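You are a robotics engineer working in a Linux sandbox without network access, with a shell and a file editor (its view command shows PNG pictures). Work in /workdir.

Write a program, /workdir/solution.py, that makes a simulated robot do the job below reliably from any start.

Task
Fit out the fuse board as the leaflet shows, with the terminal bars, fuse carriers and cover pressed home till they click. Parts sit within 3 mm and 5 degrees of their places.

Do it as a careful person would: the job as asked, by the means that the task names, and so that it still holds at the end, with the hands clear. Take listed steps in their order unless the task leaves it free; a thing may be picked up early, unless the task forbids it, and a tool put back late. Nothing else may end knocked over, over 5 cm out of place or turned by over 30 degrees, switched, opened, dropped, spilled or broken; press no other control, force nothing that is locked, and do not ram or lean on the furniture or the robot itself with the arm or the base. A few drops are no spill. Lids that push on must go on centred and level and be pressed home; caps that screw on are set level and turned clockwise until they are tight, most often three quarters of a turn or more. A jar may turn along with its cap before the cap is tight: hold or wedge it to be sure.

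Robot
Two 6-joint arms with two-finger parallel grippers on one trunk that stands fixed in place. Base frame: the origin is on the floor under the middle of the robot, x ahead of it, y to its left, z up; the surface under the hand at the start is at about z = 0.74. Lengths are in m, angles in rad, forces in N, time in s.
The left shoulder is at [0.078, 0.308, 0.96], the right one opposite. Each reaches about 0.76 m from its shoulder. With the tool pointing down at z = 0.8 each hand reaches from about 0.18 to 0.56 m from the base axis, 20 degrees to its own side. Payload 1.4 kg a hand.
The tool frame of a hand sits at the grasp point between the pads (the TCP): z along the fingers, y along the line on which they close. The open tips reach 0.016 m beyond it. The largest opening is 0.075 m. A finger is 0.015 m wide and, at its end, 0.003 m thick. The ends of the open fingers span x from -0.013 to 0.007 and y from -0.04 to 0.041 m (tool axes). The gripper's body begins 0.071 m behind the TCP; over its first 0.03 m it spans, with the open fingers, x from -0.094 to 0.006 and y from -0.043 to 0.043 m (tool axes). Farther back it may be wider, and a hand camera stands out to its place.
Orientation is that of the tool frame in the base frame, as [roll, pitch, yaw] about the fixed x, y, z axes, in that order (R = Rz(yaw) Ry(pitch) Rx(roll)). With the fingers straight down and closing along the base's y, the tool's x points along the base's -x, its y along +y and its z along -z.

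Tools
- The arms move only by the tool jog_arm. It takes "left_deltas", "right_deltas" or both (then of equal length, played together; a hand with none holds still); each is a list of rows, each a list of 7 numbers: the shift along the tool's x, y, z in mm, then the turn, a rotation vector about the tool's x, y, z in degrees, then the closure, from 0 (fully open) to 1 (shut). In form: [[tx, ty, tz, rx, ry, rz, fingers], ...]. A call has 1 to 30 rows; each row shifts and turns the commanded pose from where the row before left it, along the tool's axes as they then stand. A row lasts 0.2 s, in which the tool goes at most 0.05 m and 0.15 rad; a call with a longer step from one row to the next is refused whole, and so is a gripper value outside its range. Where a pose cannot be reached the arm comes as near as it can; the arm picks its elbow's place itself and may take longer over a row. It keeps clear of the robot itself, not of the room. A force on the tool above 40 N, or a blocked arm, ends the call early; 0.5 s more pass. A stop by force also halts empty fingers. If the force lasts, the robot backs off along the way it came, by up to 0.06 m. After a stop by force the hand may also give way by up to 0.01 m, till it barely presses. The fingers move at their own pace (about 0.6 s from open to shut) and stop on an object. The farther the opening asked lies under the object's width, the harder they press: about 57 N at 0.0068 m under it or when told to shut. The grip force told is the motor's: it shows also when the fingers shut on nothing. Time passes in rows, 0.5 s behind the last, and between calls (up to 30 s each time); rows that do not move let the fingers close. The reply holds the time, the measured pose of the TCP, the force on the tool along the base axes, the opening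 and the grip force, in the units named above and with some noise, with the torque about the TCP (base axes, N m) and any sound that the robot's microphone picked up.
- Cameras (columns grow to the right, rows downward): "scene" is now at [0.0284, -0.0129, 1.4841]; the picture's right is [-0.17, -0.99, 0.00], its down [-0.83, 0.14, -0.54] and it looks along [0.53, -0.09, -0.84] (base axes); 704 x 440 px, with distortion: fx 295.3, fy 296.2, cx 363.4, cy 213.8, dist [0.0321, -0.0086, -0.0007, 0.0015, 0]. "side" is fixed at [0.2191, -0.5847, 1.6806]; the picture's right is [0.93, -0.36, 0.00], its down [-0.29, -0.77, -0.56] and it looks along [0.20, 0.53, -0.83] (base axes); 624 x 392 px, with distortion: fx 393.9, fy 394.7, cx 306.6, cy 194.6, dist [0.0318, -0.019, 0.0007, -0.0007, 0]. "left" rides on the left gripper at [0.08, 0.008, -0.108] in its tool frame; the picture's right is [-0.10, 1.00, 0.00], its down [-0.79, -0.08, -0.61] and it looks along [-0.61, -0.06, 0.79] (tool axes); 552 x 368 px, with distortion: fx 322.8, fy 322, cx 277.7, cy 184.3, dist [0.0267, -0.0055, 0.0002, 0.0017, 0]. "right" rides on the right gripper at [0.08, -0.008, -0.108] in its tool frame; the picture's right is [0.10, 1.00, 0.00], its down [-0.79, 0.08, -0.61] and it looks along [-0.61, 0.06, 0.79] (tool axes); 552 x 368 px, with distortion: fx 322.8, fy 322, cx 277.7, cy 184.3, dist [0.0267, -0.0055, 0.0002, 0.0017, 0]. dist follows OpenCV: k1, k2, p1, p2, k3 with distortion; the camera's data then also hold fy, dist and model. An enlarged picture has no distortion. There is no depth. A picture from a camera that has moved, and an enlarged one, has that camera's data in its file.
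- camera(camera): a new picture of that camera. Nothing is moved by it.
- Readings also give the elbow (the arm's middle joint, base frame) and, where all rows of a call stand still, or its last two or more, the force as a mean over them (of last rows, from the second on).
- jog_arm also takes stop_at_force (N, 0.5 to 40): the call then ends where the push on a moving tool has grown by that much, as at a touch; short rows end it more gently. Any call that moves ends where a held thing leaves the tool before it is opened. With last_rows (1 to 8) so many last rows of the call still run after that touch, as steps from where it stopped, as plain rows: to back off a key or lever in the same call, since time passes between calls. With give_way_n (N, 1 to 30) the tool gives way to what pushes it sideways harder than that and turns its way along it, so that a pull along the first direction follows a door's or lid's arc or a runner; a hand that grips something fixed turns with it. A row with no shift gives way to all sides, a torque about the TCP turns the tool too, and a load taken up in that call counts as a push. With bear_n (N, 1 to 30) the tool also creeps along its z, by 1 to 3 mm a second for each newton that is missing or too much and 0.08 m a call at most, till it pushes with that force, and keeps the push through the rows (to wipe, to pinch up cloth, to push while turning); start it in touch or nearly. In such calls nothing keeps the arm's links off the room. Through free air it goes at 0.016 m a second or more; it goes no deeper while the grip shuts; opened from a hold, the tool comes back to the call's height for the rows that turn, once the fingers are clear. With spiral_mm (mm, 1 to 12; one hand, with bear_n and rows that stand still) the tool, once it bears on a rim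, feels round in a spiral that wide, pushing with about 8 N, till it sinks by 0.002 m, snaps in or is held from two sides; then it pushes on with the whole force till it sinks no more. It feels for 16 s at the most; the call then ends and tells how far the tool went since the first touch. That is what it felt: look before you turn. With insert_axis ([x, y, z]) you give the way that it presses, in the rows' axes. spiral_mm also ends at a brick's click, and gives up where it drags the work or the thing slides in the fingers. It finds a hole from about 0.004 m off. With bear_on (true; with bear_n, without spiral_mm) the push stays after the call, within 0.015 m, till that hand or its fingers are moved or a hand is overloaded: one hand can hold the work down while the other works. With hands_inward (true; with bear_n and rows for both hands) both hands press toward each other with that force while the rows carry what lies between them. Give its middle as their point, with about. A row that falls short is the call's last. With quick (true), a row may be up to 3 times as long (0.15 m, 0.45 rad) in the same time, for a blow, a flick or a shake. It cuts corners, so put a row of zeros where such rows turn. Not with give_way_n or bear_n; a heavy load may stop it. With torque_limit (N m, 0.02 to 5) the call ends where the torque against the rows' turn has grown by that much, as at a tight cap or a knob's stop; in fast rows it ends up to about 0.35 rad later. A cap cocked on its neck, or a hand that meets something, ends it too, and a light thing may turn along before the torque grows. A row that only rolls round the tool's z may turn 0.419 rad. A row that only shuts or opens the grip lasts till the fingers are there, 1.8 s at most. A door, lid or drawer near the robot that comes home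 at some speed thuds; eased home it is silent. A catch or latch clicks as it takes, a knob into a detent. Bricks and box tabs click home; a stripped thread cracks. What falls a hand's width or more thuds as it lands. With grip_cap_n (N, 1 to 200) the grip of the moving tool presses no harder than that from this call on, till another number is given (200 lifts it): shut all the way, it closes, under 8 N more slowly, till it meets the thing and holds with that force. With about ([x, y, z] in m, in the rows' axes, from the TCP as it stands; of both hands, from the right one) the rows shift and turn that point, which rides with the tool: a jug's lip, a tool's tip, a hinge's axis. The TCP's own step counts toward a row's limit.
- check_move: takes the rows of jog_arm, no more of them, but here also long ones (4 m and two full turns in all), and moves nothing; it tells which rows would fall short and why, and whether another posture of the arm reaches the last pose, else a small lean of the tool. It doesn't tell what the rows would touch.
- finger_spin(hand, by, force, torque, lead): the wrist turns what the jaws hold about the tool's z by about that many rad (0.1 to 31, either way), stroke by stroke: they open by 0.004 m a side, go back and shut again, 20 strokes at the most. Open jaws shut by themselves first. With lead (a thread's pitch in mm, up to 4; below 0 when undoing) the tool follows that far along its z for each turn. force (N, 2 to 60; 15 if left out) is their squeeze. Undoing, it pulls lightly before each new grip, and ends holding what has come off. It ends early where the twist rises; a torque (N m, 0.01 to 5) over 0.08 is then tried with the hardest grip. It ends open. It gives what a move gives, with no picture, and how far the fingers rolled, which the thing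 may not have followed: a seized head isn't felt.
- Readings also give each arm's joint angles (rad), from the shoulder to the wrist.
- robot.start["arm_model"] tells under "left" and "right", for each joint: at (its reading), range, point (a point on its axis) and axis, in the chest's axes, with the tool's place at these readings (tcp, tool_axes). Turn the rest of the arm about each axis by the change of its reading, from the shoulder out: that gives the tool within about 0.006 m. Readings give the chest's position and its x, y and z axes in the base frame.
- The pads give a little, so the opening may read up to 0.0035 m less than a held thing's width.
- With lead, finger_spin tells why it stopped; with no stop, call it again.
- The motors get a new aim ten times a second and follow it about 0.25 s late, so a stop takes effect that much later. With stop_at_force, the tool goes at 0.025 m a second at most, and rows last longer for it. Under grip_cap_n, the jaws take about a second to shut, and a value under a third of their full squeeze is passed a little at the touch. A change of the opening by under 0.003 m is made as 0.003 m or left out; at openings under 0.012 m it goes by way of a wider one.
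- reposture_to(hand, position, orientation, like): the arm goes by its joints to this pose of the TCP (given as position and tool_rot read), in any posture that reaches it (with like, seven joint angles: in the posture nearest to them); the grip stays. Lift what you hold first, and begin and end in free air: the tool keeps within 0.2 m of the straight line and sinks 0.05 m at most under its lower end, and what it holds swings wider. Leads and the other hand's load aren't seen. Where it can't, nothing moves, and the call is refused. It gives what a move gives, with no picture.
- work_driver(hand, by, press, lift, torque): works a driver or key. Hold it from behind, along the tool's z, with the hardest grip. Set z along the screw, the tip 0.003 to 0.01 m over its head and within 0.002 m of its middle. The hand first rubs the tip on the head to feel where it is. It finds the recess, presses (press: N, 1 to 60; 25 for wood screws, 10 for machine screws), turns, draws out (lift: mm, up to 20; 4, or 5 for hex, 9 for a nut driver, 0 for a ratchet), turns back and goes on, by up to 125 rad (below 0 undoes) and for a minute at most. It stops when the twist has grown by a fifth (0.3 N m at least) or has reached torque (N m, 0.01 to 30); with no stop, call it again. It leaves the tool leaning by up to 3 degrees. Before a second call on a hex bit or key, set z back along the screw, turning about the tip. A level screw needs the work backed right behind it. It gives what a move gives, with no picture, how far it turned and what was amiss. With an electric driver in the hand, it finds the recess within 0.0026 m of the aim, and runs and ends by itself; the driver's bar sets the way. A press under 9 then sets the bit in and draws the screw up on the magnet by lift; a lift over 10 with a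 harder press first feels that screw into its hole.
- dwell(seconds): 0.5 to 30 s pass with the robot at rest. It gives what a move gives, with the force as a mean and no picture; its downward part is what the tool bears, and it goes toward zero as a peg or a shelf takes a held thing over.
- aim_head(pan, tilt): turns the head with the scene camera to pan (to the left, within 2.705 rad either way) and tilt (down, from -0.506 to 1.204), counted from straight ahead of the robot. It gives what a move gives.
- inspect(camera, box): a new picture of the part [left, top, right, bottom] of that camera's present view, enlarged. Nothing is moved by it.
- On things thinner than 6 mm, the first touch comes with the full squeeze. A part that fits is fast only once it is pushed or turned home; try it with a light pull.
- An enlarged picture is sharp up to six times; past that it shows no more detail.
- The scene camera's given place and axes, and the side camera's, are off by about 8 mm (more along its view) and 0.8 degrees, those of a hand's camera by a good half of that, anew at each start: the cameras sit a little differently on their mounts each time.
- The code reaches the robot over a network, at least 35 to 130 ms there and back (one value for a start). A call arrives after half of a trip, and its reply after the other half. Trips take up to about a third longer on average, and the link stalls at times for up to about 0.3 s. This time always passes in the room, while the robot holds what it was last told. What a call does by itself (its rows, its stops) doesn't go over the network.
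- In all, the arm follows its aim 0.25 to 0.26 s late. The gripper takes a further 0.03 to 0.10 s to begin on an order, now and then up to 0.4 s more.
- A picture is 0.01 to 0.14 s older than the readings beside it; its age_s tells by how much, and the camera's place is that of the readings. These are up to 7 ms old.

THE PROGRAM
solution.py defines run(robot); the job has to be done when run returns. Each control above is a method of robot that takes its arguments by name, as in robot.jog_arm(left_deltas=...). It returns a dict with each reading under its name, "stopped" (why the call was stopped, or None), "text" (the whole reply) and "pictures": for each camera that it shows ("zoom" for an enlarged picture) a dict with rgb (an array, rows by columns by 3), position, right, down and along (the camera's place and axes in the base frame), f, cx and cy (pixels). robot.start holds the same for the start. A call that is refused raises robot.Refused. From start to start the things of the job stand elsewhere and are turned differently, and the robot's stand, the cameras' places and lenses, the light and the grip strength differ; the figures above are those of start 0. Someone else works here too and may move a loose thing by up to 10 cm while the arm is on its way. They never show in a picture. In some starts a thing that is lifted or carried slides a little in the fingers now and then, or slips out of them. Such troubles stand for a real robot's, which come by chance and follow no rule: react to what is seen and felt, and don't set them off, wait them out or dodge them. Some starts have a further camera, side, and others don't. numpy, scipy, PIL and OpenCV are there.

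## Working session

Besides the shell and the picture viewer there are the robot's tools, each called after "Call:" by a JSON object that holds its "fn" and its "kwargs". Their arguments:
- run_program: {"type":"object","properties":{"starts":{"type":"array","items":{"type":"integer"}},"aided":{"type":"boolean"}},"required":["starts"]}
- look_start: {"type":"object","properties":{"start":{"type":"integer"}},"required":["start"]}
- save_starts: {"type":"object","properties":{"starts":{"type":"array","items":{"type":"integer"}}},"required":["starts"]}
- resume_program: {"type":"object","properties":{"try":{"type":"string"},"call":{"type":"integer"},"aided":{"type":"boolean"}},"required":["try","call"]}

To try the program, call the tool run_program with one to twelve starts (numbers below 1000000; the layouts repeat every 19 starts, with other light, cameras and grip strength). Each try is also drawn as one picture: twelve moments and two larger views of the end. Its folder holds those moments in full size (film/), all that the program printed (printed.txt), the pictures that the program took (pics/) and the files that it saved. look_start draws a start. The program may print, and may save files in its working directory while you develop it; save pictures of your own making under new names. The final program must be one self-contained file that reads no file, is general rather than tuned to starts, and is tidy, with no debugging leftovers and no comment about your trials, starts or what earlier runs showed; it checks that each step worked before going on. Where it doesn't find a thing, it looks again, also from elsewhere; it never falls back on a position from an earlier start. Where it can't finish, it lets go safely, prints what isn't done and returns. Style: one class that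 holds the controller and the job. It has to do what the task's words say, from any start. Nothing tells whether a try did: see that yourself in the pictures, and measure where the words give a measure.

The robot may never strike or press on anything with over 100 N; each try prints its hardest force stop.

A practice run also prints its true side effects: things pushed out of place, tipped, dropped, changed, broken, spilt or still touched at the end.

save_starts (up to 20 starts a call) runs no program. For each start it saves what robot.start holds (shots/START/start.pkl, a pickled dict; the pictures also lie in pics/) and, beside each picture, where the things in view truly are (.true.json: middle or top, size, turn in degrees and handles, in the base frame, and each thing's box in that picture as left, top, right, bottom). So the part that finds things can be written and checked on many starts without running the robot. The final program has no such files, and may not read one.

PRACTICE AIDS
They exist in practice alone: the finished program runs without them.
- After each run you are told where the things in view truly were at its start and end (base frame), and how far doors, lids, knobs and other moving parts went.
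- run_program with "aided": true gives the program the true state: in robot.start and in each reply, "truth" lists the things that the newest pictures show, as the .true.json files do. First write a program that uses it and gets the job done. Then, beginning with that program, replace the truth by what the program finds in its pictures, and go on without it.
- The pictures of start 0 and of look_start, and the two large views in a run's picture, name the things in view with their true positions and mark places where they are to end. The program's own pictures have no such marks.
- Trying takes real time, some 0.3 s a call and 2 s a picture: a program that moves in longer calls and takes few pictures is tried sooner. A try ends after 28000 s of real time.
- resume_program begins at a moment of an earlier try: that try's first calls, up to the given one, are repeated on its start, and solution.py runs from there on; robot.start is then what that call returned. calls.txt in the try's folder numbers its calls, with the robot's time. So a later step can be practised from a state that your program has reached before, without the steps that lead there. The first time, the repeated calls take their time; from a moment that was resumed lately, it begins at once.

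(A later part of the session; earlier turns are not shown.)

```bash
cd /workdir; sed -n 254,545p src/f_job.py
```

```text
    def survey(self):
        """Finds the parts that are not yet on the board; the hands look for those hidden from the head."""
        for arm in self.arms:
            self.park(arm)
        self.doubted |= {(thing.kind, thing.colour) for thing in self.loose if thing.handled}
        untouched, self.loose = [thing for thing in self.loose if not thing.handled], []
        views = [self.zoom_on("scene", self.whole, self.head, (550, y), (260, 240)) for y in (-340, 0, 340)]
        self.take_stock("scene", self.whole, self.head, views, untouched)
        note('survey', len(self.loose)) #DEV
        for arm, (x, y) in product(self.arms[::-1], ((540, 470), (540, 380), (530, 290), (490, 200), (440, 110))):
            if self.unseen():
                self.approach(arm, drawn_back(arm, pointing((x, arm.side * y, 880), -arm.side * 80), 12), 0)
                view = self.look(arm)
                self.take_stock(arm.name, view, arm.pose @ inverse(arm.eye), [view], untouched)
        self.doubted |= set(self.unseen())
        racked = [(solid(rack_blocks()), thing.pose) for thing in self.loose if thing.ground == "wood"]
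        self.rack = max(racked, self.rack, key=len)

    def calibrate_camera(self, arm):
        """Finds where the hand's camera truly sits from the fingertips, which stay dark on any background."""
        def misfit(twist):
            return np.r_[(project(view, apply(arm.eye @ step(twist), tips)) - found).ravel(),
                         twist[:3] * 0.05, twist[3:] * 40]
        self.set_fingers(arm, FULL_OPENING)
        tips, pictures = (APEX + (0, arm.opening / 2, 0)) * [(1, -1, 1), (1, 1, 1)], []
        for x, y, lean in ((300, 350, -10), (280, 280, -15), (260, 380, -20), (330, 420, -5), (250, 310, -10)):
            self.sweep(arm, self.reach(arm, pointing((x, arm.side * y, 930), 0, lean)))
            view = self.picture(arm.name)
            pictures.append(view.rgb)
            view.rgb = np.max(pictures, 0)
            found = [find_apex(view, pixel) for pixel in project(view, apply(arm.eye, tips))]
            if len(pictures) >= 3 and all(pixel is not None for pixel in found):
                result = least_squares(misfit, np.zeros(6))
                note('eye', result.x * DEG, result.cost) #DEV
                if result.cost < 1.0:
                    arm.eye = arm.eye @ step(result.x)
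                    return
        raise RuntimeError(f"the {arm.name} fingertips are not to be seen")

    def calibrate_arm(self, arm):
        """Looks at the board from several postures to learn the arm's errors."""
        self.park(self.arms[arm is self.arms[0]])
        good = 0
        for x, y, z, yaw, lean in ((80, -60, 160, 0, 15), (30, -30, 125, 0, 35), (110, -40, 120, 75, -20),
                                   (100, -70, 140, -25, 10), (60, -50, 170, 20, 25), (20, -80, 150, 0, 20)):
            target = pointing(apply(self.board, (-arm.side * x, y, z)), arm.side * yaw, lean)
            self.sweep(arm, self.reach(arm, drawn_back(arm, target, 14)))
            good += self.sight_board(arm, self.look(arm), tries=1200 if good else 3000) is not None
            if good == 3:
                return
        raise RuntimeError(f"the {arm.name} camera does not make out the board")

    def look(self, arm):
        view = self.picture(arm.name)
        hide_hand(view, arm.eye, arm.opening)
        return view

    def sight_board(self, arm, view, covered=(), tries=800):
        """Learns from the board where the arm is; gives the board's pose in the camera's frame, or None."""
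        view = copied(view)
        if len(covered):
            hide(view, covered, 6)
        doubt, tool = tool_doubt(arm), inverse(self.board) @ arm.pose
        fit = locate(view, self.board_model(), arm.eye @ inverse(tool), carried(doubt, tool), tries=tries)
        seen = self.board @ inverse(fit.pose) @ arm.eye
        cov, surprise = carried(fit.cov, inverse(seen) @ self.board), between(arm.pose, seen)
        note('board', fit.match, fit.quality, surprise * DEG, np.sqrt(np.diag(cov)) * DEG) #DEV
        if fit.match < 0.5 or fit.quality < 0.45 or surprise @ np.linalg.solve(doubt + cov, surprise) > 50:
            return None
        learn(arm, seen, cov)
        arm.pose = true_pose(arm, arm.joints)
        return fit.pose

    def sight_loose(self, arm, thing, closely=None):
        """A loose part's pose as this arm has to reckon with it here; closely: its pose in the last sighting."""
        view, camera, lie = self.look(arm), arm.eye @ inverse(arm.pose), lie_of(thing.pose)
        around = self.known(thing) if thing.ground == "wood" else self.obstacles(thing)
        others = [(model, camera @ place) for model, place in around
                  if np.linalg.norm((place - thing.pose)[:2, 3]) < 90 + 0.9 * model.span.max()]
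        doubt = carried(tool_doubt(arm), inverse(thing.pose @ lie) @ arm.pose) + thing.doubt
        guesses = [] if closely is None else [(closely, spread(1.5, (0.4, 0.4, 2) if thing.flat else 2))]
        for pose, cov in (*guesses, (thing.pose, doubt)):
            fit = locate_part(view, turned_model(thing.model, lie), camera @ pose @ lie, cov, others, tries=600)
            note('loose', fit.match, fit.quality, between(camera @ pose @ lie, fit.pose) * DEG) #DEV
            if fit.quality > 0.45 and fit.match + fit.quality > 0.95:
                pose = inverse(camera) @ fit.pose @ lie.T
                pose = levelled(pose) if thing.flat else pose
                thing.pose = raised(pose, thing.pose[2, 3] - pose[2, 3])
                return pose
        self.mirages.append(thing.pose)
        raise RuntimeError(f"the {thing.colour} {thing.kind} is not where it was")

    def sight_held(self, arm, view):
        """Measures anew how the part lies in the hand, where it may have slid; tells whether it was made out."""
        held = arm.held
        others = [(self.board_model(), arm.eye @ inverse(arm.pose) @ self.board)]
        near = locate(view, held.model, arm.eye @ held.gripped, GRIP_DOUBT, others, tries=500)
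        far = locate_part(view, held.model, arm.eye @ held.gripped, GRIP_DOUBT + SLIDE_DOUBT, others, tries=500)
        for fit in near, far: note('held', fit.match, fit.quality, between(arm.eye @ held.gripped, fit.pose) * DEG) #DEV
        fit = far if far.match + far.quality > near.match + near.quality + 0.22 else near
        if fit.quality > 0.4:
            held.pose = inverse(arm.eye) @ fit.pose
        return fit.quality > 0.4

    def sight_seated(self, arm, seat):
        """The pose, in its seat's frame, of a part that has been let go there; None if it is not made out."""
        view, model = self.look(arm), part_model(seat.kind, seat.colour)
        place = arm.eye @ inverse(arm.pose) @ self.board @ seat.pose
        board = self.sight_board(arm, view, apply(raised(place, 2), corners(model)[::len(model.span)]))
        board = place @ inverse(seat.pose) if board is None else board
        guesses = [board @ raised(seat.pose, 1) @ lie for lie in [np.eye(4)] + [ON_RIM] * (seat.kind == "shield")]
        for doubt in spread((0.8, 1, 2.5), (4, 3, 1)), spread((3, 1.5, 2.5), (4, 9, 1)):
            fit = locate_among(view, model, guesses, doubt, [(self.board_model(seat), board)], 500)
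            note('seated', fit.match, fit.quality, between(board @ seat.pose, fit.pose) * DEG) #DEV
            if fit.quality > 0.4:
                return inverse(board @ seat.pose) @ fit.pose
        return None

    def lies_flat(self, arm, seat):
        """Whether a shield is seen down in its pocket, with no corner up on a rim."""
        pose, ends = self.sight_seated(arm, seat), corners(body_model(seat.kind, seat.colour))
        return (pose is not None and np.linalg.norm(pose[:2, 3]) < 2.5
                and apply(pose, ends)[:, 2].max() < top_of(seat.kind) + 2.8)

    # ------------------------------------------------------------ planning

    def strain(self, arm, tool, opening, obstacles, least_room=9):
        """A cost for a tool pose, from the room that joints and hand have and from mishaps at like poses."""
        points = apply(tool, hand_points(opening))
        if points[:, 2].min() < TABLE_Z - 3.5 or np.linalg.norm(apply(tool, WRIST) - arm.points[0]) > WRIST_REACH:
            return np.inf
        room = joints_for(arm, raised(tool, 10))[1]
        gap = clearance(points, obstacles) if room > least_room else 0
        shunned = sum(15 + 25 * (np.linalg.norm(between(pose, tool)[3:]) < 0.15)
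                      for pose in arm.failures if np.linalg.norm((pose - tool)[:3, 3]) < 30)
        return np.inf if gap < 0.5 else 0.15 * max(0, 22 - room) ** 2 + 8 * max(0, 3 - gap) + shunned

    def hands(self, least=-90, most=90):
        return [(number, lean) for number in (0, 1) for lean in LEANS if least <= lean <= most]

    def ways_to_take(self, thing, pose, hands, slants=()):
        """The best grip on a thing at this pose, for each (arm's number, lean) that has one."""
        around, points, ways = self.obstacles(thing), surface_points(thing.model), {}
        slants = slants if pose[2, 2] > 0.999 else ()
        slants = [(0, 0), *dict.fromkeys((a * roll, b * skew) for roll, skew in slants for a in (-1, 1) for b in (-1, 1)
                                         if clearance(apply(pose @ spin(z=b * skew), points), around) > 4)]
        for hand, (roll, skew), flip, slack in product(hands, slants, (0, 180), (14, 8)):
            cost, best = 1.5 * abs(roll) + 0.7 * abs(skew) + 14 - slack, ways.get(hand, Record(cost=np.inf))
            if cost < best.cost:
                grip = grasp(thing.kind, hand[1], flip, roll, skew)
                opening = opening_for(thing.kind, hand[1], roll, skew, slack)
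                cost += self.strain(self.arms[hand[0]], pose @ grip, opening, around)
                if cost < best.cost:
                    ways[hand] = Record(cost=cost, grip=grip, hold=grasp(thing.kind, hand[1]),
                                        width=KINDS[thing.kind].size[0], opening=opening)
                    ways[hand].roll, ways[hand].skew, ways[hand].lean = roll, skew, hand[1] #DEV
        return ways

    def ways_to_set(self, thing, goal, hands, tilts=()):
        """The best turn of a held thing at its goal, for each (arm's number, lean) that has one."""
        width, around, ways = KINDS[thing.kind].size[0], self.obstacles(thing), {}
        for (number, lean), flip, tilt in product(hands, (0, 180), both_ways(tilts)):
            turned = spin(z=flip) @ frame((0, 0, 0.09 * abs(tilt))) @ spin(y=tilt)
            tool = raised(goal @ turned @ grasp(thing.kind, lean), 3)
            cost = self.strain(self.arms[number], tool, width + 2, around) + 3 * abs(tilt) + 0.5 * abs(lean - 5)
            if cost < ways.get((number, lean), Record(cost=np.inf)).cost:
                ways[number, lean] = Record(cost=cost, turned=turned)
        return ways

    def plan(self, thing, takings, settings):
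        """The best pair of a way to take a thing and a way to set it down, or None."""
        return cheapest(Record(thing=thing, arm=self.arms[hand[0]], take=take, spot=None, turned=settings[hand].turned,
                               cost=take.cost + settings[hand].cost + 10 * (self.arms[hand[0]] is not self.working))
                        for hand, take in takings.items() if hand in settings)

    def plan_relay(self, thing, settings):
        """A plan that takes a thing, lying as it does, to a free spot from where it could be fitted if upright."""
        shape, middle, lie = KINDS[thing.kind], middle_of(thing.kind), lie_of(thing.pose)
        upright, (width, _, height) = middle @ lie @ inverse(middle), shape.size @ np.abs(lie[:3, :3])
        takings = self.ways_to_take(thing, thing.pose @ upright, self.hands(), shape.slants)
        hands = sorted(takings, key=lambda hand: takings[hand].cost + 0.5 * abs(hand[1]))[:3]
        around, points, plans = self.obstacles(thing), surface_points(thing.model), []
        for place, yaw in product(FREE_PLACES, (-90, -45, 0, 45)) if hands else ():
            spot = frame((*place, TABLE_Z + shape.below + (height - shape.size[2]) / 2)) @ spin(z=yaw)
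            if clearance(apply(spot, points), around) > 25:
                there = self.plan(thing, takings, self.ways_to_set(thing, spot, hands))
                onward = there and self.plan(thing, self.ways_to_take(thing, spot, settings), settings)
                if onward:
                    there.spot, there.turned = spot @ inverse(upright), upright @ there.turned @ inverse(upright)
                    there.cost += onward.cost + 0.03 * np.linalg.norm((spot - thing.pose)[:2, 3])
                    plans.append(there)
        for take in takings.values():
            take.grip, take.hold = upright @ take.grip, upright @ take.hold
            take.width, take.opening = width, min(take.opening + width - take.width, FULL_OPENING)
        return cheapest(plans)

    def ways_to_turn(self, thing, pose, places, most):
        """Plans, the best first, that lay a thing down at some place with at most so many turns left to do."""
        around, plans = self.obstacles(thing), []
        for rest, arm in product(resting_poses(thing.kind), self.arms):
            turns, takings = turns_left(thing.kind, rest), {}
            for take in all_grips(thing.kind) if turns <= most else ():
                cost = take.cost + sum(awkwardness(end @ take.grip, take.opening) for end in (pose, rest))
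                best = takings.get(take.way, (np.inf,))[0]
                if cost < best and (cost := cost + self.strain(arm, pose @ take.grip, take.opening, around, 13)) < best:
                    takings[take.way] = cost, take
            takings = sorted(takings.values(), key=lambda pair: pair[0])[:6]
            for place, yaw in product(places, range(0, 360, 30)):
                spot = frame((*place, 0)) @ spin(z=yaw) @ rest
                plans.append(cheapest(
                    Record(thing=thing, arm=arm, take=take, spot=spot, turned=np.eye(4), place=place, turns=turns,
                           cost=cost + 50 * turns + self.strain(arm, spot @ take.grip, take.opening, around, 13))
                    for cost, take in takings))
        return sorted((plan for plan in plans if plan and plan.cost < np.inf), key=lambda plan: plan.cost)

    def plan_turn(self, thing, settings):
        """A plan that lays a fallen or hemmed-in part down where it can be fitted from, or else turned further."""
        around = self.obstacles(thing)
        places = [place for place in FREE_PLACES if clearance(np.array([(*place, TABLE_Z + 8)]), around, 50) == 50]
        places = sorted(places, key=lambda place: np.linalg.norm(place - thing.pose[:2, 3]))[:7]
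        plans = self.ways_to_turn(thing, thing.pose, places, turns_left(thing.kind, thing.pose) + (not thing.flat))[:80]
        for plan in plans:
            if self.plan(thing, self.ways_to_take(thing, plan.spot, settings), settings):
                return plan
        return next((plan for plan in plans if self.ways_to_turn(thing, plan.spot, [plan.place], plan.turns - 1)), None)

    def plan_drag(self, thing):
        """A plan that hooks a far part from behind and draws it nearer along the table."""
        around, plans, near_enough = self.obstacles(thing), [], min(660, thing.pose[0, 3] - 60)
        for arm, lean, flip, beyond in product(self.arms, range(-58, 59, 4), (0, 180), (10, 7, 4)):
            lie = lie_of(thing.pose) @ spin(z=flip)
            grip, back = hook(thing.kind, lie, lean, beyond), -np.sign(lean) * levelled(thing.pose @ lie)[:3, 0]
            cost = self.strain(arm, thing.pose @ grip, 0, around, 4) if abs(lean) > 20 else np.inf
            for length in range(15, 151, 15) if cost < np.inf else ():
                pose = frame(back * length) @ thing.pose
                if (clearance(apply(pose, surface_points(thing.model)), around) < 18
                        or self.strain(arm, pose @ grip, 0, around, 4) == np.inf):
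                    break
                effort = cost + 0.5 * abs(lean) - 3 * beyond + 0.1 * length
                plans.append(Record(thing=thing, arm=arm, grip=grip, shift=back * length,
                                    cost=effort + max(pose[0, 3], near_enough)))
        return cheapest(plans)

    # ------------------------------------------------------------ handling parts

    def holds(self, arm):
        return arm.held is not None and abs(arm.opening + 1 - arm.held.width) < 3

    def keep(self, arm, held, opening):
        """Takes it that the shut fingers hold this part, if they stand as far apart as it is wide; else opens them."""
        arm.held = held
        if not self.holds(arm):
            arm.held = None
            self.set_fingers(arm, max(opening, arm.opening + 6))
            raise RuntimeError(f"the fingers missed the {held.thing.colour} {held.thing.kind}")

    def pick(self, plan):
        """Takes a part and lifts it; gives False if, seen from near, it calls for another plan."""
        arm, thing, take = plan.arm, plan.thing, plan.take
        arm.goal = thing.pose @ take.grip
        over = depth_of_grip(thing.model, thing.pose, arm.goal, take.width) + 9
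        self.approach(arm, drawn_back(arm, raised(arm.goal, over + 16), 9), take.opening)
        pose = self.sight_loose(arm, thing)
        if joints_for(arm, raised(pose @ take.grip, 10))[1] < 6:
            return False
        self.settle(arm, drawn_back(arm, raised(pose @ take.grip, over), 5), 2.0)
        target, thing.handled = self.sight_loose(arm, thing, pose) @ take.grip, True
        miss = self.settle(arm, target, 1.2, pace=3, rounds=4)
        if miss[2] > 3.2:
            raise RuntimeError(f"the fingers do not get down beside the {thing.colour} {thing.kind}")
        self.set_fingers(arm, 0)
        note('gripped', miss, arm.opening) #DEV
        held = frame(-miss @ target[:3, :3] * (1, 0, 1)) @ inverse(take.hold)
        if plan.spot is None:
            after, rest = make_thing(thing.kind, thing.colour, thing.pose, thing.ground), arm.joints
        else:
            after = make_thing(thing.kind, thing.colour, plan.spot)
            rest = joints_for(arm, plan.spot @ plan.turned @ inverse(held))[0]
        after.handled = True
        self.keep(arm, Record(thing=after, model=part_model(thing.kind, thing.colour), width=take.width,
                              pose=held, gripped=held, rest=rest), take.opening)
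        self.loose = [other for other in self.loose if other is not thing]
        self.send(arm, [self.command(arm, drawn_back(arm, raised(arm.pose, KINDS[thing.kind].below + rise), 5))
                        for rise in (3, 8, 14, 22)], pace=5)
        if not self.holds(arm):
            raise RuntimeError(f"the {thing.colour} {thing.kind} has slipped out of the hand")
        return True

    def let_go(self, arm, target, slack):
        """Keeps the part lightly down on its place, opens the fingers a little and takes them straight up."""
        with suppress(RuntimeError):
            self.send(arm, [self.command(arm, target, 1.2)], pace=15)
```

Call:
{"fn": "run_program", "kwargs": {"starts": [167,168,169,170,171,172,173,174,175,176,177,178]}}

```text
start 167: the program ran to its end; ended at 1296 s after 622 calls; force stops 0; side effects: none; picture: runs/059_start167/film.png
truly, at the start (base frame, m): green fuse shield middle [0.382, 0.214, 0.747], turned -57.0 degrees; red fuse shield middle [0.558, 0.336, 0.747], turned -68.0 degrees; white fuse shield middle [0.47, 0.29, 0.747], turned -62.0 degrees; blue fuse shield middle [0.463, 0.224, 0.747], turned -97.0 degrees; red fuse shield middle [0.589, 0.283, 0.747], turned -75.0 degrees; yellow fuse shield middle [0.374, 0.329, 0.747], turned -116.0 degrees; white fuse shield middle [0.514, 0.42, 0.747], turned -113.0 degrees; blue fuse shield middle [0.556, 0.227, 0.747], turned -71.0 degrees; green fuse carrier middle [0.34, -0.331, 0.767], turned -118.0 degrees; red fuse carrier middle [0.413, -0.193, 0.767], turned -118.0 degrees; white fuse carrier middle [0.459, -0.277, 0.767], turned -118.0 degrees; blue fuse carrier middle [0.364, -0.285, 0.767], turned -118.0 degrees; red fuse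 carrier middle [0.41, -0.368, 0.767], turned -118.0 degrees; yellow fuse carrier middle [0.484, -0.231, 0.767], turned -118.0 degrees; white fuse carrier middle [0.389, -0.239, 0.767], turned -118.0 degrees; blue fuse carrier middle [0.435, -0.322, 0.767], turned -118.0 degrees
truly, at the end (base frame, m): green fuse shield middle [0.528, 0.128, 0.788], turned -90.0 degrees; red fuse shield middle [0.528, 0.1, 0.788], turned -90.0 degrees; white fuse shield middle [0.528, 0.072, 0.788], turned -90.0 degrees; blue fuse shield middle [0.528, -0.068, 0.788], turned -90.0 degrees; red fuse shield middle [0.528, 0.016, 0.788], turned -90.0 degrees; yellow fuse shield middle [0.528, -0.012, 0.788], turned -90.0 degrees; white fuse shield middle [0.528, -0.04, 0.788], turned -90.0 degrees; blue fuse shield middle [0.528, 0.044, 0.788], turned -90.0 degrees; green fuse carrier middle [0.528, 0.129, 0.797], turned -90.0 degrees; red fuse carrier middle [0.528, 0.101, 0.797], turned -91.0 degrees; white fuse carrier middle [0.528, -0.039, 0.796], turned -90.0 degrees; blue fuse carrier middle [0.528, 0.045, 0.796], turned -90.0 degrees; red fuse carrier middle [0.528, 0.017, 0.796], turned -90.0 degrees; yellow fuse carrier middle [0.528, -0.011, 0.796], turned -90.0 degrees; white fuse carrier middle [0.528, 0.073, 0.796], turned -90.0 degrees; blue fuse carrier middle [0.528, -0.067, 0.796], turned -91.0 degrees
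The fuse board is fitted out.

start 168: the program ran to its end; ended at 1507 s after 704 calls; force stops 0; side effects: none; picture: runs/059_start168/film.png
truly, at the start (base frame, m): green fuse shield middle [0.396, 0.202, 0.747], turned -81.0 degrees; red fuse shield middle [0.588, 0.346, 0.747], turned -80.0 degrees; white fuse shield middle [0.399, 0.262, 0.747], turned -79.0 degrees; blue fuse shield middle [0.385, 0.151, 0.747], turned -74.0 degrees; red fuse shield middle [0.484, 0.208, 0.747], turned -85.0 degrees; yellow fuse shield middle [0.487, 0.278, 0.747], turned -73.0 degrees; white fuse shield middle [0.525, 0.409, 0.747], turned -112.0 degrees; blue fuse shield middle [0.576, 0.248, 0.747], turned -59.0 degrees; green fuse carrier middle [0.499, -0.428, 0.767], turned -68.0 degrees; red fuse carrier middle [0.442, -0.283, 0.767], turned -68.0 degrees; white fuse carrier middle [0.535, -0.302, 0.767], turned -68.0 degrees; blue fuse carrier middle [0.48, -0.38, 0.767], turned -68.0 degrees; red fuse carrier middle [0.574, -0.398, 0.767], turned -68.0 degrees; yellow fuse carrier middle [0.516, -0.253, 0.767], turned -68.0 degrees; white fuse carrier middle [0.461, -0.331, 0.767], turned -68.0 degrees; blue fuse carrier middle [0.555, -0.35, 0.767], turned -68.0 degrees
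truly, at the end (base frame, m): green fuse shield middle [0.528, 0.128, 0.788], turned -90.0 degrees; red fuse shield middle [0.528, 0.016, 0.788], turned -90.0 degrees; white fuse shield middle [0.528, -0.04, 0.788], turned -90.0 degrees; blue fuse shield middle [0.528, -0.068, 0.788], turned -90.0 degrees; red fuse shield middle [0.528, 0.1, 0.788], turned -90.0 degrees; yellow fuse shield middle [0.528, -0.012, 0.788], turned -90.0 degrees; white fuse shield middle [0.528, 0.072, 0.788], turned -90.0 degrees; blue fuse shield middle [0.528, 0.044, 0.788], turned -90.0 degrees; green fuse carrier middle [0.528, 0.129, 0.797], turned -90.0 degrees; red fuse carrier middle [0.528, 0.101, 0.796], turned -90.0 degrees; white fuse carrier middle [0.528, 0.073, 0.797], turned -90.0 degrees; blue fuse carrier middle [0.528, 0.045, 0.796], turned -90.0 degrees; red fuse carrier middle [0.528, 0.017, 0.796], turned -91.0 degrees; yellow fuse carrier middle [0.528, -0.011, 0.796], turned -90.0 degrees; white fuse carrier middle [0.528, -0.039, 0.796], turned -90.0 degrees; blue fuse carrier middle [0.528, -0.067, 0.796], turned -91.0 degrees
The fuse board is fitted out.

start 169: the program ran to its end; ended at 1404 s after 657 calls; force stops 0; side effects: none; picture: runs/059_start169/film.png
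truly, at the start (base frame, m): green fuse shield middle [0.383, 0.224, 0.747], turned -62.0 degrees; red fuse shield middle [0.547, 0.34, 0.747], turned -92.0 degrees; white fuse shield middle [0.398, 0.381, 0.747], turned -71.0 degrees; blue fuse shield middle [0.375, 0.134, 0.747], turned -123.0 degrees; red fuse shield middle [0.687, 0.164, 0.747], turned -115.0 degrees; yellow fuse shield middle [0.474, 0.302, 0.747], turned -79.0 degrees; white fuse shield middle [0.554, 0.412, 0.747], turned -126.0 degrees; blue fuse shield middle [0.545, 0.249, 0.747], turned -78.0 degrees; green fuse carrier middle [0.504, -0.41, 0.767], turned -69.0 degrees; red fuse carrier middle [0.449, -0.264, 0.767], turned -69.0 degrees; white fuse carrier middle [0.542, -0.284, 0.767], turned -69.0 degrees; blue fuse carrier middle [0.486, -0.361, 0.767], turned -69.0 degrees; red fuse carrier middle [0.579, -0.382, 0.767], turned -69.0 degrees; yellow fuse carrier middle [0.524, -0.236, 0.767], turned -69.0 degrees; white fuse carrier middle [0.467, -0.313, 0.767], turned -69.0 degrees; blue fuse carrier middle [0.561, -0.333, 0.767], turned -69.0 degrees
truly, at the end (base frame, m): green fuse shield middle [0.528, 0.128, 0.788], turned -90.0 degrees; red fuse shield middle [0.528, 0.1, 0.788], turned -90.0 degrees; white fuse shield middle [0.528, -0.04, 0.788], turned -90.0 degrees; blue fuse shield middle [0.528, -0.068, 0.788], turned -90.0 degrees; red fuse shield middle [0.528, 0.016, 0.788], turned -90.0 degrees; yellow fuse shield middle [0.528, -0.012, 0.788], turned -90.0 degrees; white fuse shield middle [0.528, 0.072, 0.788], turned -90.0 degrees; blue fuse shield middle [0.528, 0.044, 0.788], turned -90.0 degrees; green fuse carrier middle [0.528, 0.129, 0.796],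 turned -90.0 degrees; red fuse carrier middle [0.528, 0.101, 0.796], turned -90.0 degrees; white fuse carrier middle [0.528, -0.039, 0.796], turned -90.0 degrees; blue fuse carrier middle [0.528, 0.045, 0.796], turned -90.0 degrees; red fuse carrier middle [0.528, 0.017, 0.796], turned -90.0 degrees; yellow fuse carrier middle [0.528, -0.011, 0.797], turned -90.0 degrees; white fuse carrier middle [0.528, 0.073, 0.797], turned -90.0 degrees; blue fuse carrier middle [0.528, -0.067, 0.796], turned -91.0 degrees
The fuse board is fitted out.

start 170: the program ran to its end; ended at 2483 s after 984 calls; force stops 0; side effects: none; picture: runs/059_start170/film.png
truly, at the start (base frame, m): green fuse shield middle [0.395, 0.204, 0.747], turned -76.0 degrees; red fuse shield middle [0.551, 0.335, 0.747], turned -84.0 degrees; white fuse shield middle [0.439, 0.407, 0.747], turned -110.0 degrees; blue fuse shield middle [0.458, 0.26, 0.747], turned -74.0 degrees; red fuse shield middle [0.538, 0.288, 0.747], turned -104.0 degrees; yellow fuse shield middle [0.46, 0.317, 0.747], turned -102.0 degrees; white fuse shield middle [0.539, 0.418, 0.747], turned -83.0 degrees; blue fuse shield middle [0.504, 0.214, 0.747], turned -86.0 degrees; green fuse carrier middle [0.46, -0.389, 0.767], turned -84.0 degrees; red fuse carrier middle [0.445, -0.234, 0.767], turned -84.0 degrees; white fuse carrier middle [0.53, -0.278, 0.767], turned -84.0 degrees; blue fuse carrier middle [0.455, -0.337, 0.767], turned -84.0 degrees; red fuse carrier middle [0.54, -0.381, 0.767], turned -84.0 degrees; yellow fuse carrier middle [0.525, -0.226, 0.767], turned -84.0 degrees; white fuse carrier middle [0.45, -0.285, 0.767], turned -84.0 degrees; blue fuse carrier middle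 [0.535, -0.329, 0.767], turned -84.0 degrees
truly, at the end (base frame, m): green fuse shield middle [0.528, 0.128, 0.788], turned -90.0 degrees; red fuse shield middle [0.528, 0.016, 0.788], turned -90.0 degrees; white fuse shield middle [0.528, 0.072, 0.788], turned -90.0 degrees; blue fuse shield middle [0.528, 0.044, 0.788], turned -90.0 degrees; red fuse shield middle [0.528, 0.1, 0.788], turned -90.0 degrees; yellow fuse shield middle [0.528, -0.012, 0.788], turned -90.0 degrees; white fuse shield middle [0.528, -0.04, 0.788], turned -90.0 degrees; blue fuse shield middle [0.528, -0.068, 0.788], turned -90.0 degrees; green fuse carrier middle [0.528, 0.129, 0.796], turned -90.0 degrees; red fuse carrier middle [0.528, 0.101, 0.796], turned -90.0 degrees; white fuse carrier middle [0.528, -0.039, 0.796], turned -90.0 degrees; blue fuse carrier middle [0.528, -0.068, 0.796], turned -91.0 degrees; red fuse carrier middle [0.528, 0.017, 0.796], turned -90.0 degrees; yellow fuse carrier middle [0.528, -0.011, 0.796], turned -90.0 degrees; white fuse carrier middle [0.528, 0.073, 0.796], turned -90.0 degrees; blue fuse carrier middle [0.528, 0.045, 0.796], turned -91.0 degrees
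terminal bar 1: the right arm was stopped: stopped in row 2 (right hand): the held thing left the tool; the commanded pose is now the measured one
terminal bar 1: the right arm was stopped: stopped in row 5 (right hand): the held thing left the tool; the commanded pose is now the measured one
terminal bar 2: the right arm was stopped: stopped in row 1 (right hand): the held thing left the tool; the commanded pose is now the measured one
terminal bar 2: the right arm was stopped: stopped in row 4 (right hand): the held thing left the tool; the commanded pose is now the measured one
terminal bar 2: the brass bar is not where it was
terminal bar 2: the brass bar is not where it was
terminal bar 2: the brass bar is not where it was
terminal bar 2: the brass bar is not where it was
The fuse board is fitted out.

start 171: the program ran to its end; ended at 1458 s after 672 calls; force stops 0; side effects: none; picture: runs/059_start171/film.png
truly, at the start (base frame, m): green fuse shield middle [0.379, 0.273, 0.747], turned -100.0 degrees; red fuse shield middle [0.566, 0.333, 0.747], turned -104.0 degrees; white fuse shield middle [0.483, 0.4, 0.747], turned -65.0 degrees; blue fuse shield middle [0.379, 0.107, 0.747], turned -64.0 degrees; red fuse shield middle [0.527, 0.279, 0.747], turned -93.0 degrees; yellow fuse shield middle [0.382, 0.206, 0.747], turned -78.0 degrees; white fuse shield middle [0.483, 0.35, 0.747], turned -84.0 degrees; blue fuse shield middle [0.524, 0.22, 0.747], turned -96.0 degrees; green fuse carrier middle [0.429, -0.437, 0.767], turned -77.0 degrees; red fuse carrier middle [0.394, -0.285, 0.767], turned -77.0 degrees; white fuse carrier middle [0.484, -0.318, 0.767], turned -77.0 degrees; blue fuse carrier middle [0.418, -0.387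, 0.767], turned -77.0 degrees; red fuse carrier middle [0.507, -0.419, 0.767], turned -77.0 degrees; yellow fuse carrier middle [0.472, -0.267, 0.767], turned -77.0 degrees; white fuse carrier middle [0.406, -0.336, 0.767], turned -77.0 degrees; blue fuse carrier middle [0.496, -0.369, 0.767], turned -77.0 degrees
truly, at the end (base frame, m): green fuse shield middle [0.528, 0.128, 0.788], turned -90.0 degrees; red fuse shield middle [0.528, 0.1, 0.788], turned -90.0 degrees; white fuse shield middle [0.528, -0.04, 0.788], turned -90.0 degrees; blue fuse shield middle [0.528, -0.068, 0.788], turned -90.0 degrees; red fuse shield middle [0.528, 0.016, 0.788], turned -90.0 degrees; yellow fuse shield middle [0.528, -0.012, 0.788], turned -90.0 degrees; white fuse shield middle [0.528, 0.072, 0.788], turned -90.0 degrees; blue fuse shield middle [0.528, 0.044, 0.788], turned -90.0 degrees; green fuse carrier middle [0.528, 0.129, 0.797], turned -90.0 degrees; red fuse carrier middle [0.528, 0.1, 0.796], turned -90.0 degrees; white fuse carrier middle [0.528, 0.073, 0.797], turned -90.0 degrees; blue fuse carrier middle [0.528, 0.045, 0.796], turned -90.0 degrees; red fuse carrier middle [0.528, 0.017, 0.796], turned -90.0 degrees; yellow fuse carrier middle [0.528, -0.011, 0.796], turned -90.0 degrees; white fuse carrier middle [0.528, -0.039, 0.796], turned -90.0 degrees; blue fuse carrier middle [0.528, -0.067, 0.796], turned -90.0 degrees
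The fuse board is fitted out.

start 172: the program ran to its end; ended at 1929 s after 853 calls; force stops 0; side effects: none; picture: runs/059_start172/film.png
truly, at the start (base frame, m): green fuse shield middle [0.368, 0.201, 0.747], turned -81.0 degrees; red fuse shield middle [0.545, 0.349, 0.747], turned -90.0 degrees; white fuse shield middle [0.436, 0.297, 0.747], turned -83.0 degrees; blue fuse shield middle [0.409, 0.144, 0.747], turned -102.0 degrees; red fuse shield middle [0.674, 0.167, 0.747], turned -88.0 degrees; yellow fuse shield middle [0.352, 0.286, 0.747], turned -118.0 degrees; white fuse shield middle [0.559, 0.44, 0.747], turned -86.0 degrees; blue fuse shield middle [0.565, 0.251, 0.747], turned -94.0 degrees; green fuse carrier middle [0.43, -0.413, 0.767], turned -84.0 degrees; red fuse carrier middle [0.415, -0.257, 0.767], turned -84.0 degrees; white fuse carrier middle [0.5, -0.301, 0.767], turned -84.0 degrees; blue fuse carrier middle [0.425, -0.361, 0.767], turned -84.0 degrees; red fuse carrier middle [0.51, -0.405, 0.767], turned -84.0 degrees; yellow fuse carrier middle [0.495, -0.25, 0.767], turned -84.0 degrees; white fuse carrier middle [0.42, -0.309, 0.767], turned -84.0 degrees; blue fuse carrier middle [0.505, -0.353, 0.767], turned -84.0 degrees
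truly, at the end (base frame, m): green fuse shield middle [0.528, 0.128, 0.788], turned -90.0 degrees; red fuse shield middle [0.528, 0.1, 0.788], turned -90.0 degrees; white fuse shield middle [0.528, -0.04, 0.788], turned -90.0 degrees; blue fuse shield middle [0.528, -0.068, 0.788], turned -90.0 degrees; red fuse shield middle [0.528, 0.016, 0.788], turned -90.0 degrees; yellow fuse shield middle [0.528, -0.012, 0.788], turned -90.0 degrees; white fuse shield middle [0.528, 0.072, 0.788], turned -90.0 degrees; blue fuse shield middle [0.528, 0.044, 0.788], turned -90.0 degrees; green fuse carrier middle [0.528, 0.129, 0.796], turned -90.0 degrees; red fuse carrier middle [0.528, 0.101, 0.797], turned -90.0 degrees; white fuse carrier middle [0.528, 0.073, 0.796], turned -90.0 degrees; blue fuse carrier middle [0.528, 0.045, 0.796], turned -90.0 degrees; red fuse carrier middle [0.528, 0.017, 0.796], turned -90.0 degrees; yellow fuse carrier middle [0.528, -0.011, 0.796], turned -90.0 degrees; white fuse carrier middle [0.528, -0.04, 0.796], turned -90.0 degrees; blue fuse carrier middle [0.528, -0.068, 0.796], turned -90.0 degrees
terminal bar 2: the right arm was stopped: stopped in row 6 (right hand): the held thing left the tool; the commanded pose is now the measured one
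cover: the left arm was stopped: stopped in row 4 (left hand): the held thing left the tool; the commanded pose is now the measured one
cover: the cover is not in
The fuse board is fitted out.

start 173: the program ran to its end; ended at 1388 s after 680 calls; force stops 0; side effects: none; picture: runs/059_start173/film.png
truly, at the start (base frame, m): green fuse shield middle [0.406, 0.278, 0.747], turned -82.0 degrees; red fuse shield middle [0.56, 0.331, 0.747], turned -93.0 degrees; white fuse shield middle [0.412, 0.402, 0.747], turned -92.0 degrees; blue fuse shield middle [0.402, 0.223, 0.747], turned -88.0 degrees; red fuse shield middle [0.5, 0.285, 0.747], turned -99.0 degrees; yellow fuse shield middle [0.378, 0.341, 0.747], turned -114.0 degrees; white fuse shield middle [0.54, 0.389, 0.747], turned -100.0 degrees; blue fuse shield middle [0.537, 0.22, 0.747], turned -88.0 degrees; green fuse carrier middle [0.388, -0.37, 0.767], turned -111.0 degrees; red fuse carrier middle [0.444, -0.224, 0.767], turned -111.0 degrees; white fuse carrier middle [0.5, -0.302, 0.767], turned -111.0 degrees; blue fuse carrier middle [0.407, -0.321, 0.767], turned -111.0 degrees; red fuse carrier middle [0.462, -0.399, 0.767], turned -111.0 degrees; yellow fuse carrier middle [0.519, -0.254, 0.767], turned -111.0 degrees; white fuse carrier middle [0.426, -0.273, 0.767], turned -111.0 degrees; blue fuse carrier middle [0.481, -0.35, 0.767], turned -111.0 degrees
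truly, at the end (base frame, m): green fuse shield middle [0.528, 0.128, 0.788], turned -90.0 degrees; red fuse shield middle [0.528, 0.1, 0.788], turned -90.0 degrees; white fuse shield middle [0.528, -0.04, 0.788], turned -90.0 degrees; blue fuse shield middle [0.528, 0.044, 0.788], turned -90.0 degrees; red fuse shield middle [0.528, 0.016, 0.788], turned -90.0 degrees; yellow fuse shield middle [0.528, -0.012, 0.788], turned -90.0 degrees; white fuse shield middle [0.528, 0.072, 0.788], turned -90.0 degrees; blue fuse shield middle [0.528, -0.068, 0.788], turned -90.0 degrees; green fuse carrier middle [0.528, 0.129, 0.797], turned -90.0 degrees; red fuse carrier middle [0.528, 0.1, 0.796], turned -90.0 degrees; white fuse carrier middle [0.528, 0.073, 0.796], turned -90.0 degrees; blue fuse carrier middle [0.528, -0.067, 0.796], turned -90.0 degrees; red fuse carrier middle [0.528, 0.017, 0.796], turned -90.0 degrees; yellow fuse carrier middle [0.528, -0.011, 0.796], turned -90.0 degrees; white fuse carrier middle [0.528, -0.039, 0.796], turned -90.0 degrees; blue fuse carrier middle [0.528, 0.045, 0.796], turned -90.0 degrees
The fuse board is fitted out.

start 174: the program ran to its end; ended at 1531 s after 740 calls; force stops 0; side effects: none; picture: runs/059_start174/film.png
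truly, at the start (base frame, m): green fuse shield middle [0.391, 0.178, 0.747], turned -110.0 degrees; red fuse shield middle [0.48, 0.28, 0.747], turned -76.0 degrees; white fuse shield middle [0.456, 0.426, 0.747], turned -110.0 degrees; blue fuse shield middle [0.4, 0.233, 0.747], turned -93.0 degrees; red fuse shield middle [0.58, 0.292, 0.747], turned -75.0 degrees; yellow fuse shield middle [0.435, 0.346, 0.747], turned -66.0 degrees; white fuse shield middle [0.621, 0.382, 0.747], turned -122.0 degrees; blue fuse shield middle [0.579, 0.241, 0.747], turned -80.0 degrees; green fuse carrier middle [0.428, -0.414, 0.767], turned -72.0 degrees; red fuse carrier middle [0.379, -0.266, 0.767], turned -72.0 degrees; white fuse carrier middle [0.471, -0.29, 0.767], turned -72.0 degrees; blue fuse carrier middle [0.412, -0.365, 0.767], turned -72.0 degrees; red fuse carrier middle [0.504, -0.389, 0.767], turned -72.0 degrees; yellow fuse carrier middle [0.455, -0.241, 0.767], turned -72.0 degrees; white fuse carrier middle [0.396, -0.316, 0.767], turned -72.0 degrees; blue fuse carrier middle [0.488, -0.34, 0.767], turned -72.0 degrees
truly, at the end (base frame, m): green fuse shield middle [0.528, 0.128, 0.788], turned -90.0 degrees; red fuse shield middle [0.528, 0.016, 0.788], turned -90.0 degrees; white fuse shield middle [0.528, 0.072, 0.788], turned -90.0 degrees; blue fuse shield middle [0.528, -0.068, 0.788], turned -90.0 degrees; red fuse shield middle [0.528, 0.1, 0.788], turned -90.0 degrees; yellow fuse shield middle [0.528, -0.012, 0.788], turned -90.0 degrees; white fuse shield middle [0.528, -0.04, 0.788], turned -90.0 degrees; blue fuse shield middle [0.528, 0.044, 0.788], turned -90.0 degrees; green fuse carrier middle [0.528, 0.129, 0.797], turned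 -90.0 degrees; red fuse carrier middle [0.528, 0.017, 0.796], turned -90.0 degrees; white fuse carrier middle [0.528, 0.073, 0.797], turned -90.0 degrees; blue fuse carrier middle [0.528, 0.045, 0.797], turned -90.0 degrees; red fuse carrier middle [0.528, 0.101, 0.796], turned -90.0 degrees; yellow fuse carrier middle [0.528, -0.011, 0.797], turned -90.0 degrees; white fuse carrier middle [0.528, -0.039, 0.796], turned -91.0 degrees; blue fuse carrier middle [0.528, -0.067, 0.796], turned -90.0 degrees
The fuse board is fitted out.

start 175: the program ran to its end; ended at 1377 s after 662 calls; force stops 0; side effects: none; picture: runs/059_start175/film.png
truly, at the start (base frame, m): green fuse shield middle [0.397, 0.244, 0.747], turned -80.0 degrees; red fuse shield middle [0.591, 0.338, 0.747], turned -69.0 degrees; white fuse shield middle [0.396, 0.338, 0.747], turned -107.0 degrees; blue fuse shield middle [0.345, 0.158, 0.747], turned -62.0 degrees; red fuse shield middle [0.475, 0.255, 0.747], turned -88.0 degrees; yellow fuse shield middle [0.485, 0.298, 0.747], turned -91.0 degrees; white fuse shield middle [0.678, 0.357, 0.747], turned -72.0 degrees; blue fuse shield middle [0.439, 0.189, 0.747], turned -57.0 degrees; green fuse carrier middle [0.459, -0.413, 0.767], turned -92.0 degrees; red fuse carrier middle [0.464, -0.257, 0.767], turned -92.0 degrees; white fuse carrier middle [0.542, -0.312, 0.767], turned -92.0 degrees; blue fuse carrier middle [0.46, -0.361, 0.767], turned -92.0 degrees; red fuse carrier middle [0.538, -0.416, 0.767], turned -92.0 degrees; yellow fuse carrier middle [0.544, -0.26, 0.767], turned -92.0 degrees; white fuse carrier middle [0.462, -0.309, 0.767], turned -92.0 degrees; blue fuse carrier middle [0.54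, -0.364, 0.767], turned -92.0 degrees
truly, at the end (base frame, m): green fuse shield middle [0.528, 0.128, 0.789], turned -90.0 degrees; red fuse shield middle [0.528, 0.016, 0.788], turned -90.0 degrees; white fuse shield middle [0.528, 0.072, 0.788], turned -90.0 degrees; blue fuse shield middle [0.528, 0.044, 0.788], turned -90.0 degrees; red fuse shield middle [0.528, 0.1, 0.788], turned -90.0 degrees; yellow fuse shield middle [0.528, -0.012, 0.788], turned -90.0 degrees; white fuse shield middle [0.528, -0.04, 0.788], turned -90.0 degrees; blue fuse shield middle [0.528, -0.068, 0.788], turned -90.0 degrees; green fuse carrier middle [0.528, 0.129, 0.797], turned -90.0 degrees; red fuse carrier middle [0.528, 0.101, 0.796], turned -90.0 degrees; white fuse carrier middle [0.528, -0.039, 0.796], turned -90.0 degrees; blue fuse carrier middle [0.528, -0.067, 0.796], turned -90.0 degrees; red fuse carrier middle [0.528, 0.017, 0.796], turned -90.0 degrees; yellow fuse carrier middle [0.528, -0.011, 0.796], turned -90.0 degrees; white fuse carrier middle [0.528, 0.073, 0.797], turned -90.0 degrees; blue fuse carrier middle [0.528, 0.045, 0.796], turned -90.0 degrees
The fuse board is fitted out.

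start 176: the program ran to its end; ended at 1409 s after 672 calls; force stops 0; side effects: none; picture: runs/059_start176/film.png
truly, at the start (base frame, m): green fuse shield middle [0.36, 0.224, 0.747], turned -67.0 degrees; red fuse shield middle [0.466, 0.296, 0.747], turned -81.0 degrees; white fuse shield middle [0.478, 0.437, 0.747], turned -97.0 degrees; blue fuse shield middle [0.446, 0.242, 0.747], turned -82.0 degrees; red fuse shield middle [0.562, 0.322, 0.747], turned -85.0 degrees; yellow fuse shield middle [0.485, 0.383, 0.747], turned -82.0 degrees; white fuse shield middle [0.575, 0.416, 0.747], turned -89.0 degrees; blue fuse shield middle [0.537, 0.221, 0.747], turned -77.0 degrees; green fuse carrier middle [0.399, -0.423, 0.767], turned -88.0 degrees; red fuse carrier middle [0.392, -0.267, 0.767], turned -88.0 degrees; white fuse carrier middle [0.474, -0.316, 0.767], turned -88.0 degrees; blue fuse carrier middle [0.397, -0.371, 0.767], turned -88.0 degrees; red fuse carrier middle [0.479, -0.42, 0.767], turned -88.0 degrees; yellow fuse carrier middle [0.472, -0.264, 0.767], turned -88.0 degrees; white fuse carrier middle [0.394, -0.319, 0.767], turned -88.0 degrees; blue fuse carrier middle [0.477, -0.368, 0.767], turned -88.0 degrees
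truly, at the end (base frame, m): green fuse shield middle [0.528, 0.128, 0.788], turned -90.0 degrees; red fuse shield middle [0.528, 0.016, 0.788], turned -90.0 degrees; white fuse shield middle [0.528, -0.04, 0.788], turned -90.0 degrees; blue fuse shield middle [0.528, -0.068, 0.788], turned -90.0 degrees; red fuse shield middle [0.528, 0.1, 0.788], turned -90.0 degrees; yellow fuse shield middle [0.528, -0.012, 0.788], turned -90.0 degrees; white fuse shield middle [0.528, 0.072, 0.788], turned -90.0 degrees; blue fuse shield middle [0.528, 0.044, 0.788], turned -90.0 degrees; green fuse carrier middle [0.528, 0.129, 0.797], turned -90.0 degrees; red fuse carrier middle [0.528, 0.101, 0.796], turned -90.0 degrees; white fuse carrier middle [0.528, -0.039, 0.796], turned -90.0 degrees; blue fuse carrier middle [0.528, 0.045, 0.796], turned -90.0 degrees; red fuse carrier middle [0.528, 0.017, 0.796], turned -90.0 degrees; yellow fuse carrier middle [0.528, -0.011, 0.796], turned -90.0 degrees; white fuse carrier middle [0.528, 0.073, 0.796], turned -90.0 degrees; blue fuse carrier middle [0.528, -0.067, 0.796], turned -90.0 degrees
yellow shield of way 6: the yellow shield is not where it was
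The fuse board is fitted out.

start 177: the program ran to its end; ended at 1454 s after 706 calls; force stops 1, the hardest at 40 N; side effects: none; picture: runs/059_start177/film.png
truly, at the start (base frame, m): green fuse shield middle [0.388, 0.202, 0.747], turned -64.0 degrees; red fuse shield middle [0.604, 0.342, 0.747], turned -94.0 degrees; white fuse shield middle [0.474, 0.411, 0.747], turned -91.0 degrees; blue fuse shield middle [0.483, 0.258, 0.747], turned -69.0 degrees; red fuse shield middle [0.561, 0.282, 0.747], turned -96.0 degrees; yellow fuse shield middle [0.372, 0.31, 0.747], turned -76.0 degrees; white fuse shield middle [0.556, 0.42, 0.747], turned -106.0 degrees; blue fuse shield middle [0.588, 0.229, 0.747], turned -77.0 degrees; green fuse carrier middle [0.526, -0.442, 0.767], turned -60.0 degrees; red fuse carrier middle [0.448, -0.307, 0.767], turned -60.0 degrees; white fuse carrier middle [0.543, -0.312, 0.767], turned -60.0 degrees; blue fuse carrier middle [0.5, -0.397, 0.767], turned -60.0 degrees; red fuse carrier middle [0.595, -0.402, 0.767], turned -60.0 degrees; yellow fuse carrier middle [0.517, -0.267, 0.767], turned -60.0 degrees; white fuse carrier middle [0.474, -0.352, 0.767], turned -60.0 degrees; blue fuse carrier middle [0.569, -0.357, 0.767], turned -60.0 degrees
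truly, at the end (base frame, m): green fuse shield middle [0.528, 0.128, 0.788], turned -90.0 degrees; red fuse shield middle [0.528, 0.016, 0.788], turned -90.0 degrees; white fuse shield middle [0.528, -0.04, 0.788], turned -90.0 degrees; blue fuse shield middle [0.528, 0.044, 0.788], turned -90.0 degrees; red fuse shield middle [0.528, 0.1, 0.788], turned -90.0 degrees; yellow fuse shield middle [0.528, -0.012, 0.788], turned -90.0 degrees; white fuse shield middle [0.528, 0.072, 0.788], turned -90.0 degrees; blue fuse shield middle [0.528, -0.068, 0.788], turned -90.0 degrees; green fuse carrier middle [0.528, 0.129, 0.797], turned -90.0 degrees; red fuse carrier middle [0.528, 0.101, 0.796], turned -90.0 degrees; white fuse carrier middle [0.528, 0.073, 0.797], turned -90.0 degrees; blue fuse carrier middle [0.528, -0.067, 0.796], turned -90.0 degrees; red fuse carrier middle [0.528, 0.017, 0.796], turned -90.0 degrees; yellow fuse carrier middle [0.528, -0.011, 0.796], turned -90.0 degrees; white fuse carrier middle [0.528, -0.039, 0.797], turned -90.0 degrees; blue fuse carrier middle [0.528, 0.045, 0.796], turned -90.0 degrees
white carrier of way 3: the white carrier of way 3 is not home
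The fuse board is fitted out.

start 178: the program ran to its end; ended at 1394 s after 654 calls; force stops 0; side effects: none; picture: runs/059_start178/film.png
truly, at the start (base frame, m): green fuse shield middle [0.4, 0.253, 0.747], turned -104.0 degrees; red fuse shield middle [0.544, 0.335, 0.747], turned -82.0 degrees; white fuse shield middle [0.536, 0.441, 0.747], turned -111.0 degrees; blue fuse shield middle [0.475, 0.239, 0.747], turned -112.0 degrees; red fuse shield middle [0.553, 0.288, 0.747], turned -90.0 degrees; yellow fuse shield middle [0.391, 0.349, 0.747], turned -72.0 degrees; white fuse shield middle [0.471, 0.369, 0.747], turned -70.0 degrees; blue fuse shield middle [0.559, 0.237, 0.747], turned -90.0 degrees; green fuse carrier middle [0.462, -0.404, 0.767], turned -76.0 degrees; red fuse carrier middle [0.426, -0.252, 0.767], turned -76.0 degrees; white fuse carrier middle [0.516, -0.284, 0.767], turned -76.0 degrees; blue fuse carrier middle [0.45, -0.353, 0.767], turned -76.0 degrees; red fuse carrier middle [0.54, -0.385, 0.767], turned -76.0 degrees; yellow fuse carrier middle [0.503, -0.233, 0.767], turned -76.0 degrees; white fuse carrier middle [0.438, -0.303, 0.767], turned -76.0 degrees; blue fuse carrier middle [0.528, -0.334, 0.767], turned -76.0 degrees
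truly, at the end (base frame, m): green fuse shield middle [0.528, 0.128, 0.788], turned -90.0 degrees; red fuse shield middle [0.528, 0.1, 0.788], turned -90.0 degrees; white fuse shield middle [0.528, 0.072, 0.788], turned -90.0 degrees; blue fuse shield middle [0.528, 0.044, 0.788], turned -90.0 degrees; red fuse shield middle [0.528, 0.016, 0.788], turned -90.0 degrees; yellow fuse shield middle [0.528, -0.012, 0.788], turned -90.0 degrees; white fuse shield middle [0.528, -0.04, 0.788], turned -90.0 degrees; blue fuse shield middle [0.528, -0.068, 0.788], turned -90.0 degrees; green fuse carrier middle [0.528, 0.129, 0.797], turned -90.0 degrees; red fuse carrier middle [0.528, 0.101, 0.796], turned -90.0 degrees; white fuse carrier middle [0.528, 0.073, 0.796], turned -90.0 degrees; blue fuse carrier middle [0.528, 0.045, 0.796], turned -90.0 degrees; red fuse carrier middle [0.528, 0.017, 0.796], turned -90.0 degrees; yellow fuse carrier middle [0.528, -0.011, 0.797], turned -90.0 degrees; white fuse carrier middle [0.528, -0.039, 0.796], turned -90.0 degrees; blue fuse carrier middle [0.528, -0.068, 0.796], turned -91.0 degrees
terminal bar 2: the right arm cannot reach [574. -23. 816.]
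The fuse board is fitted out.
```

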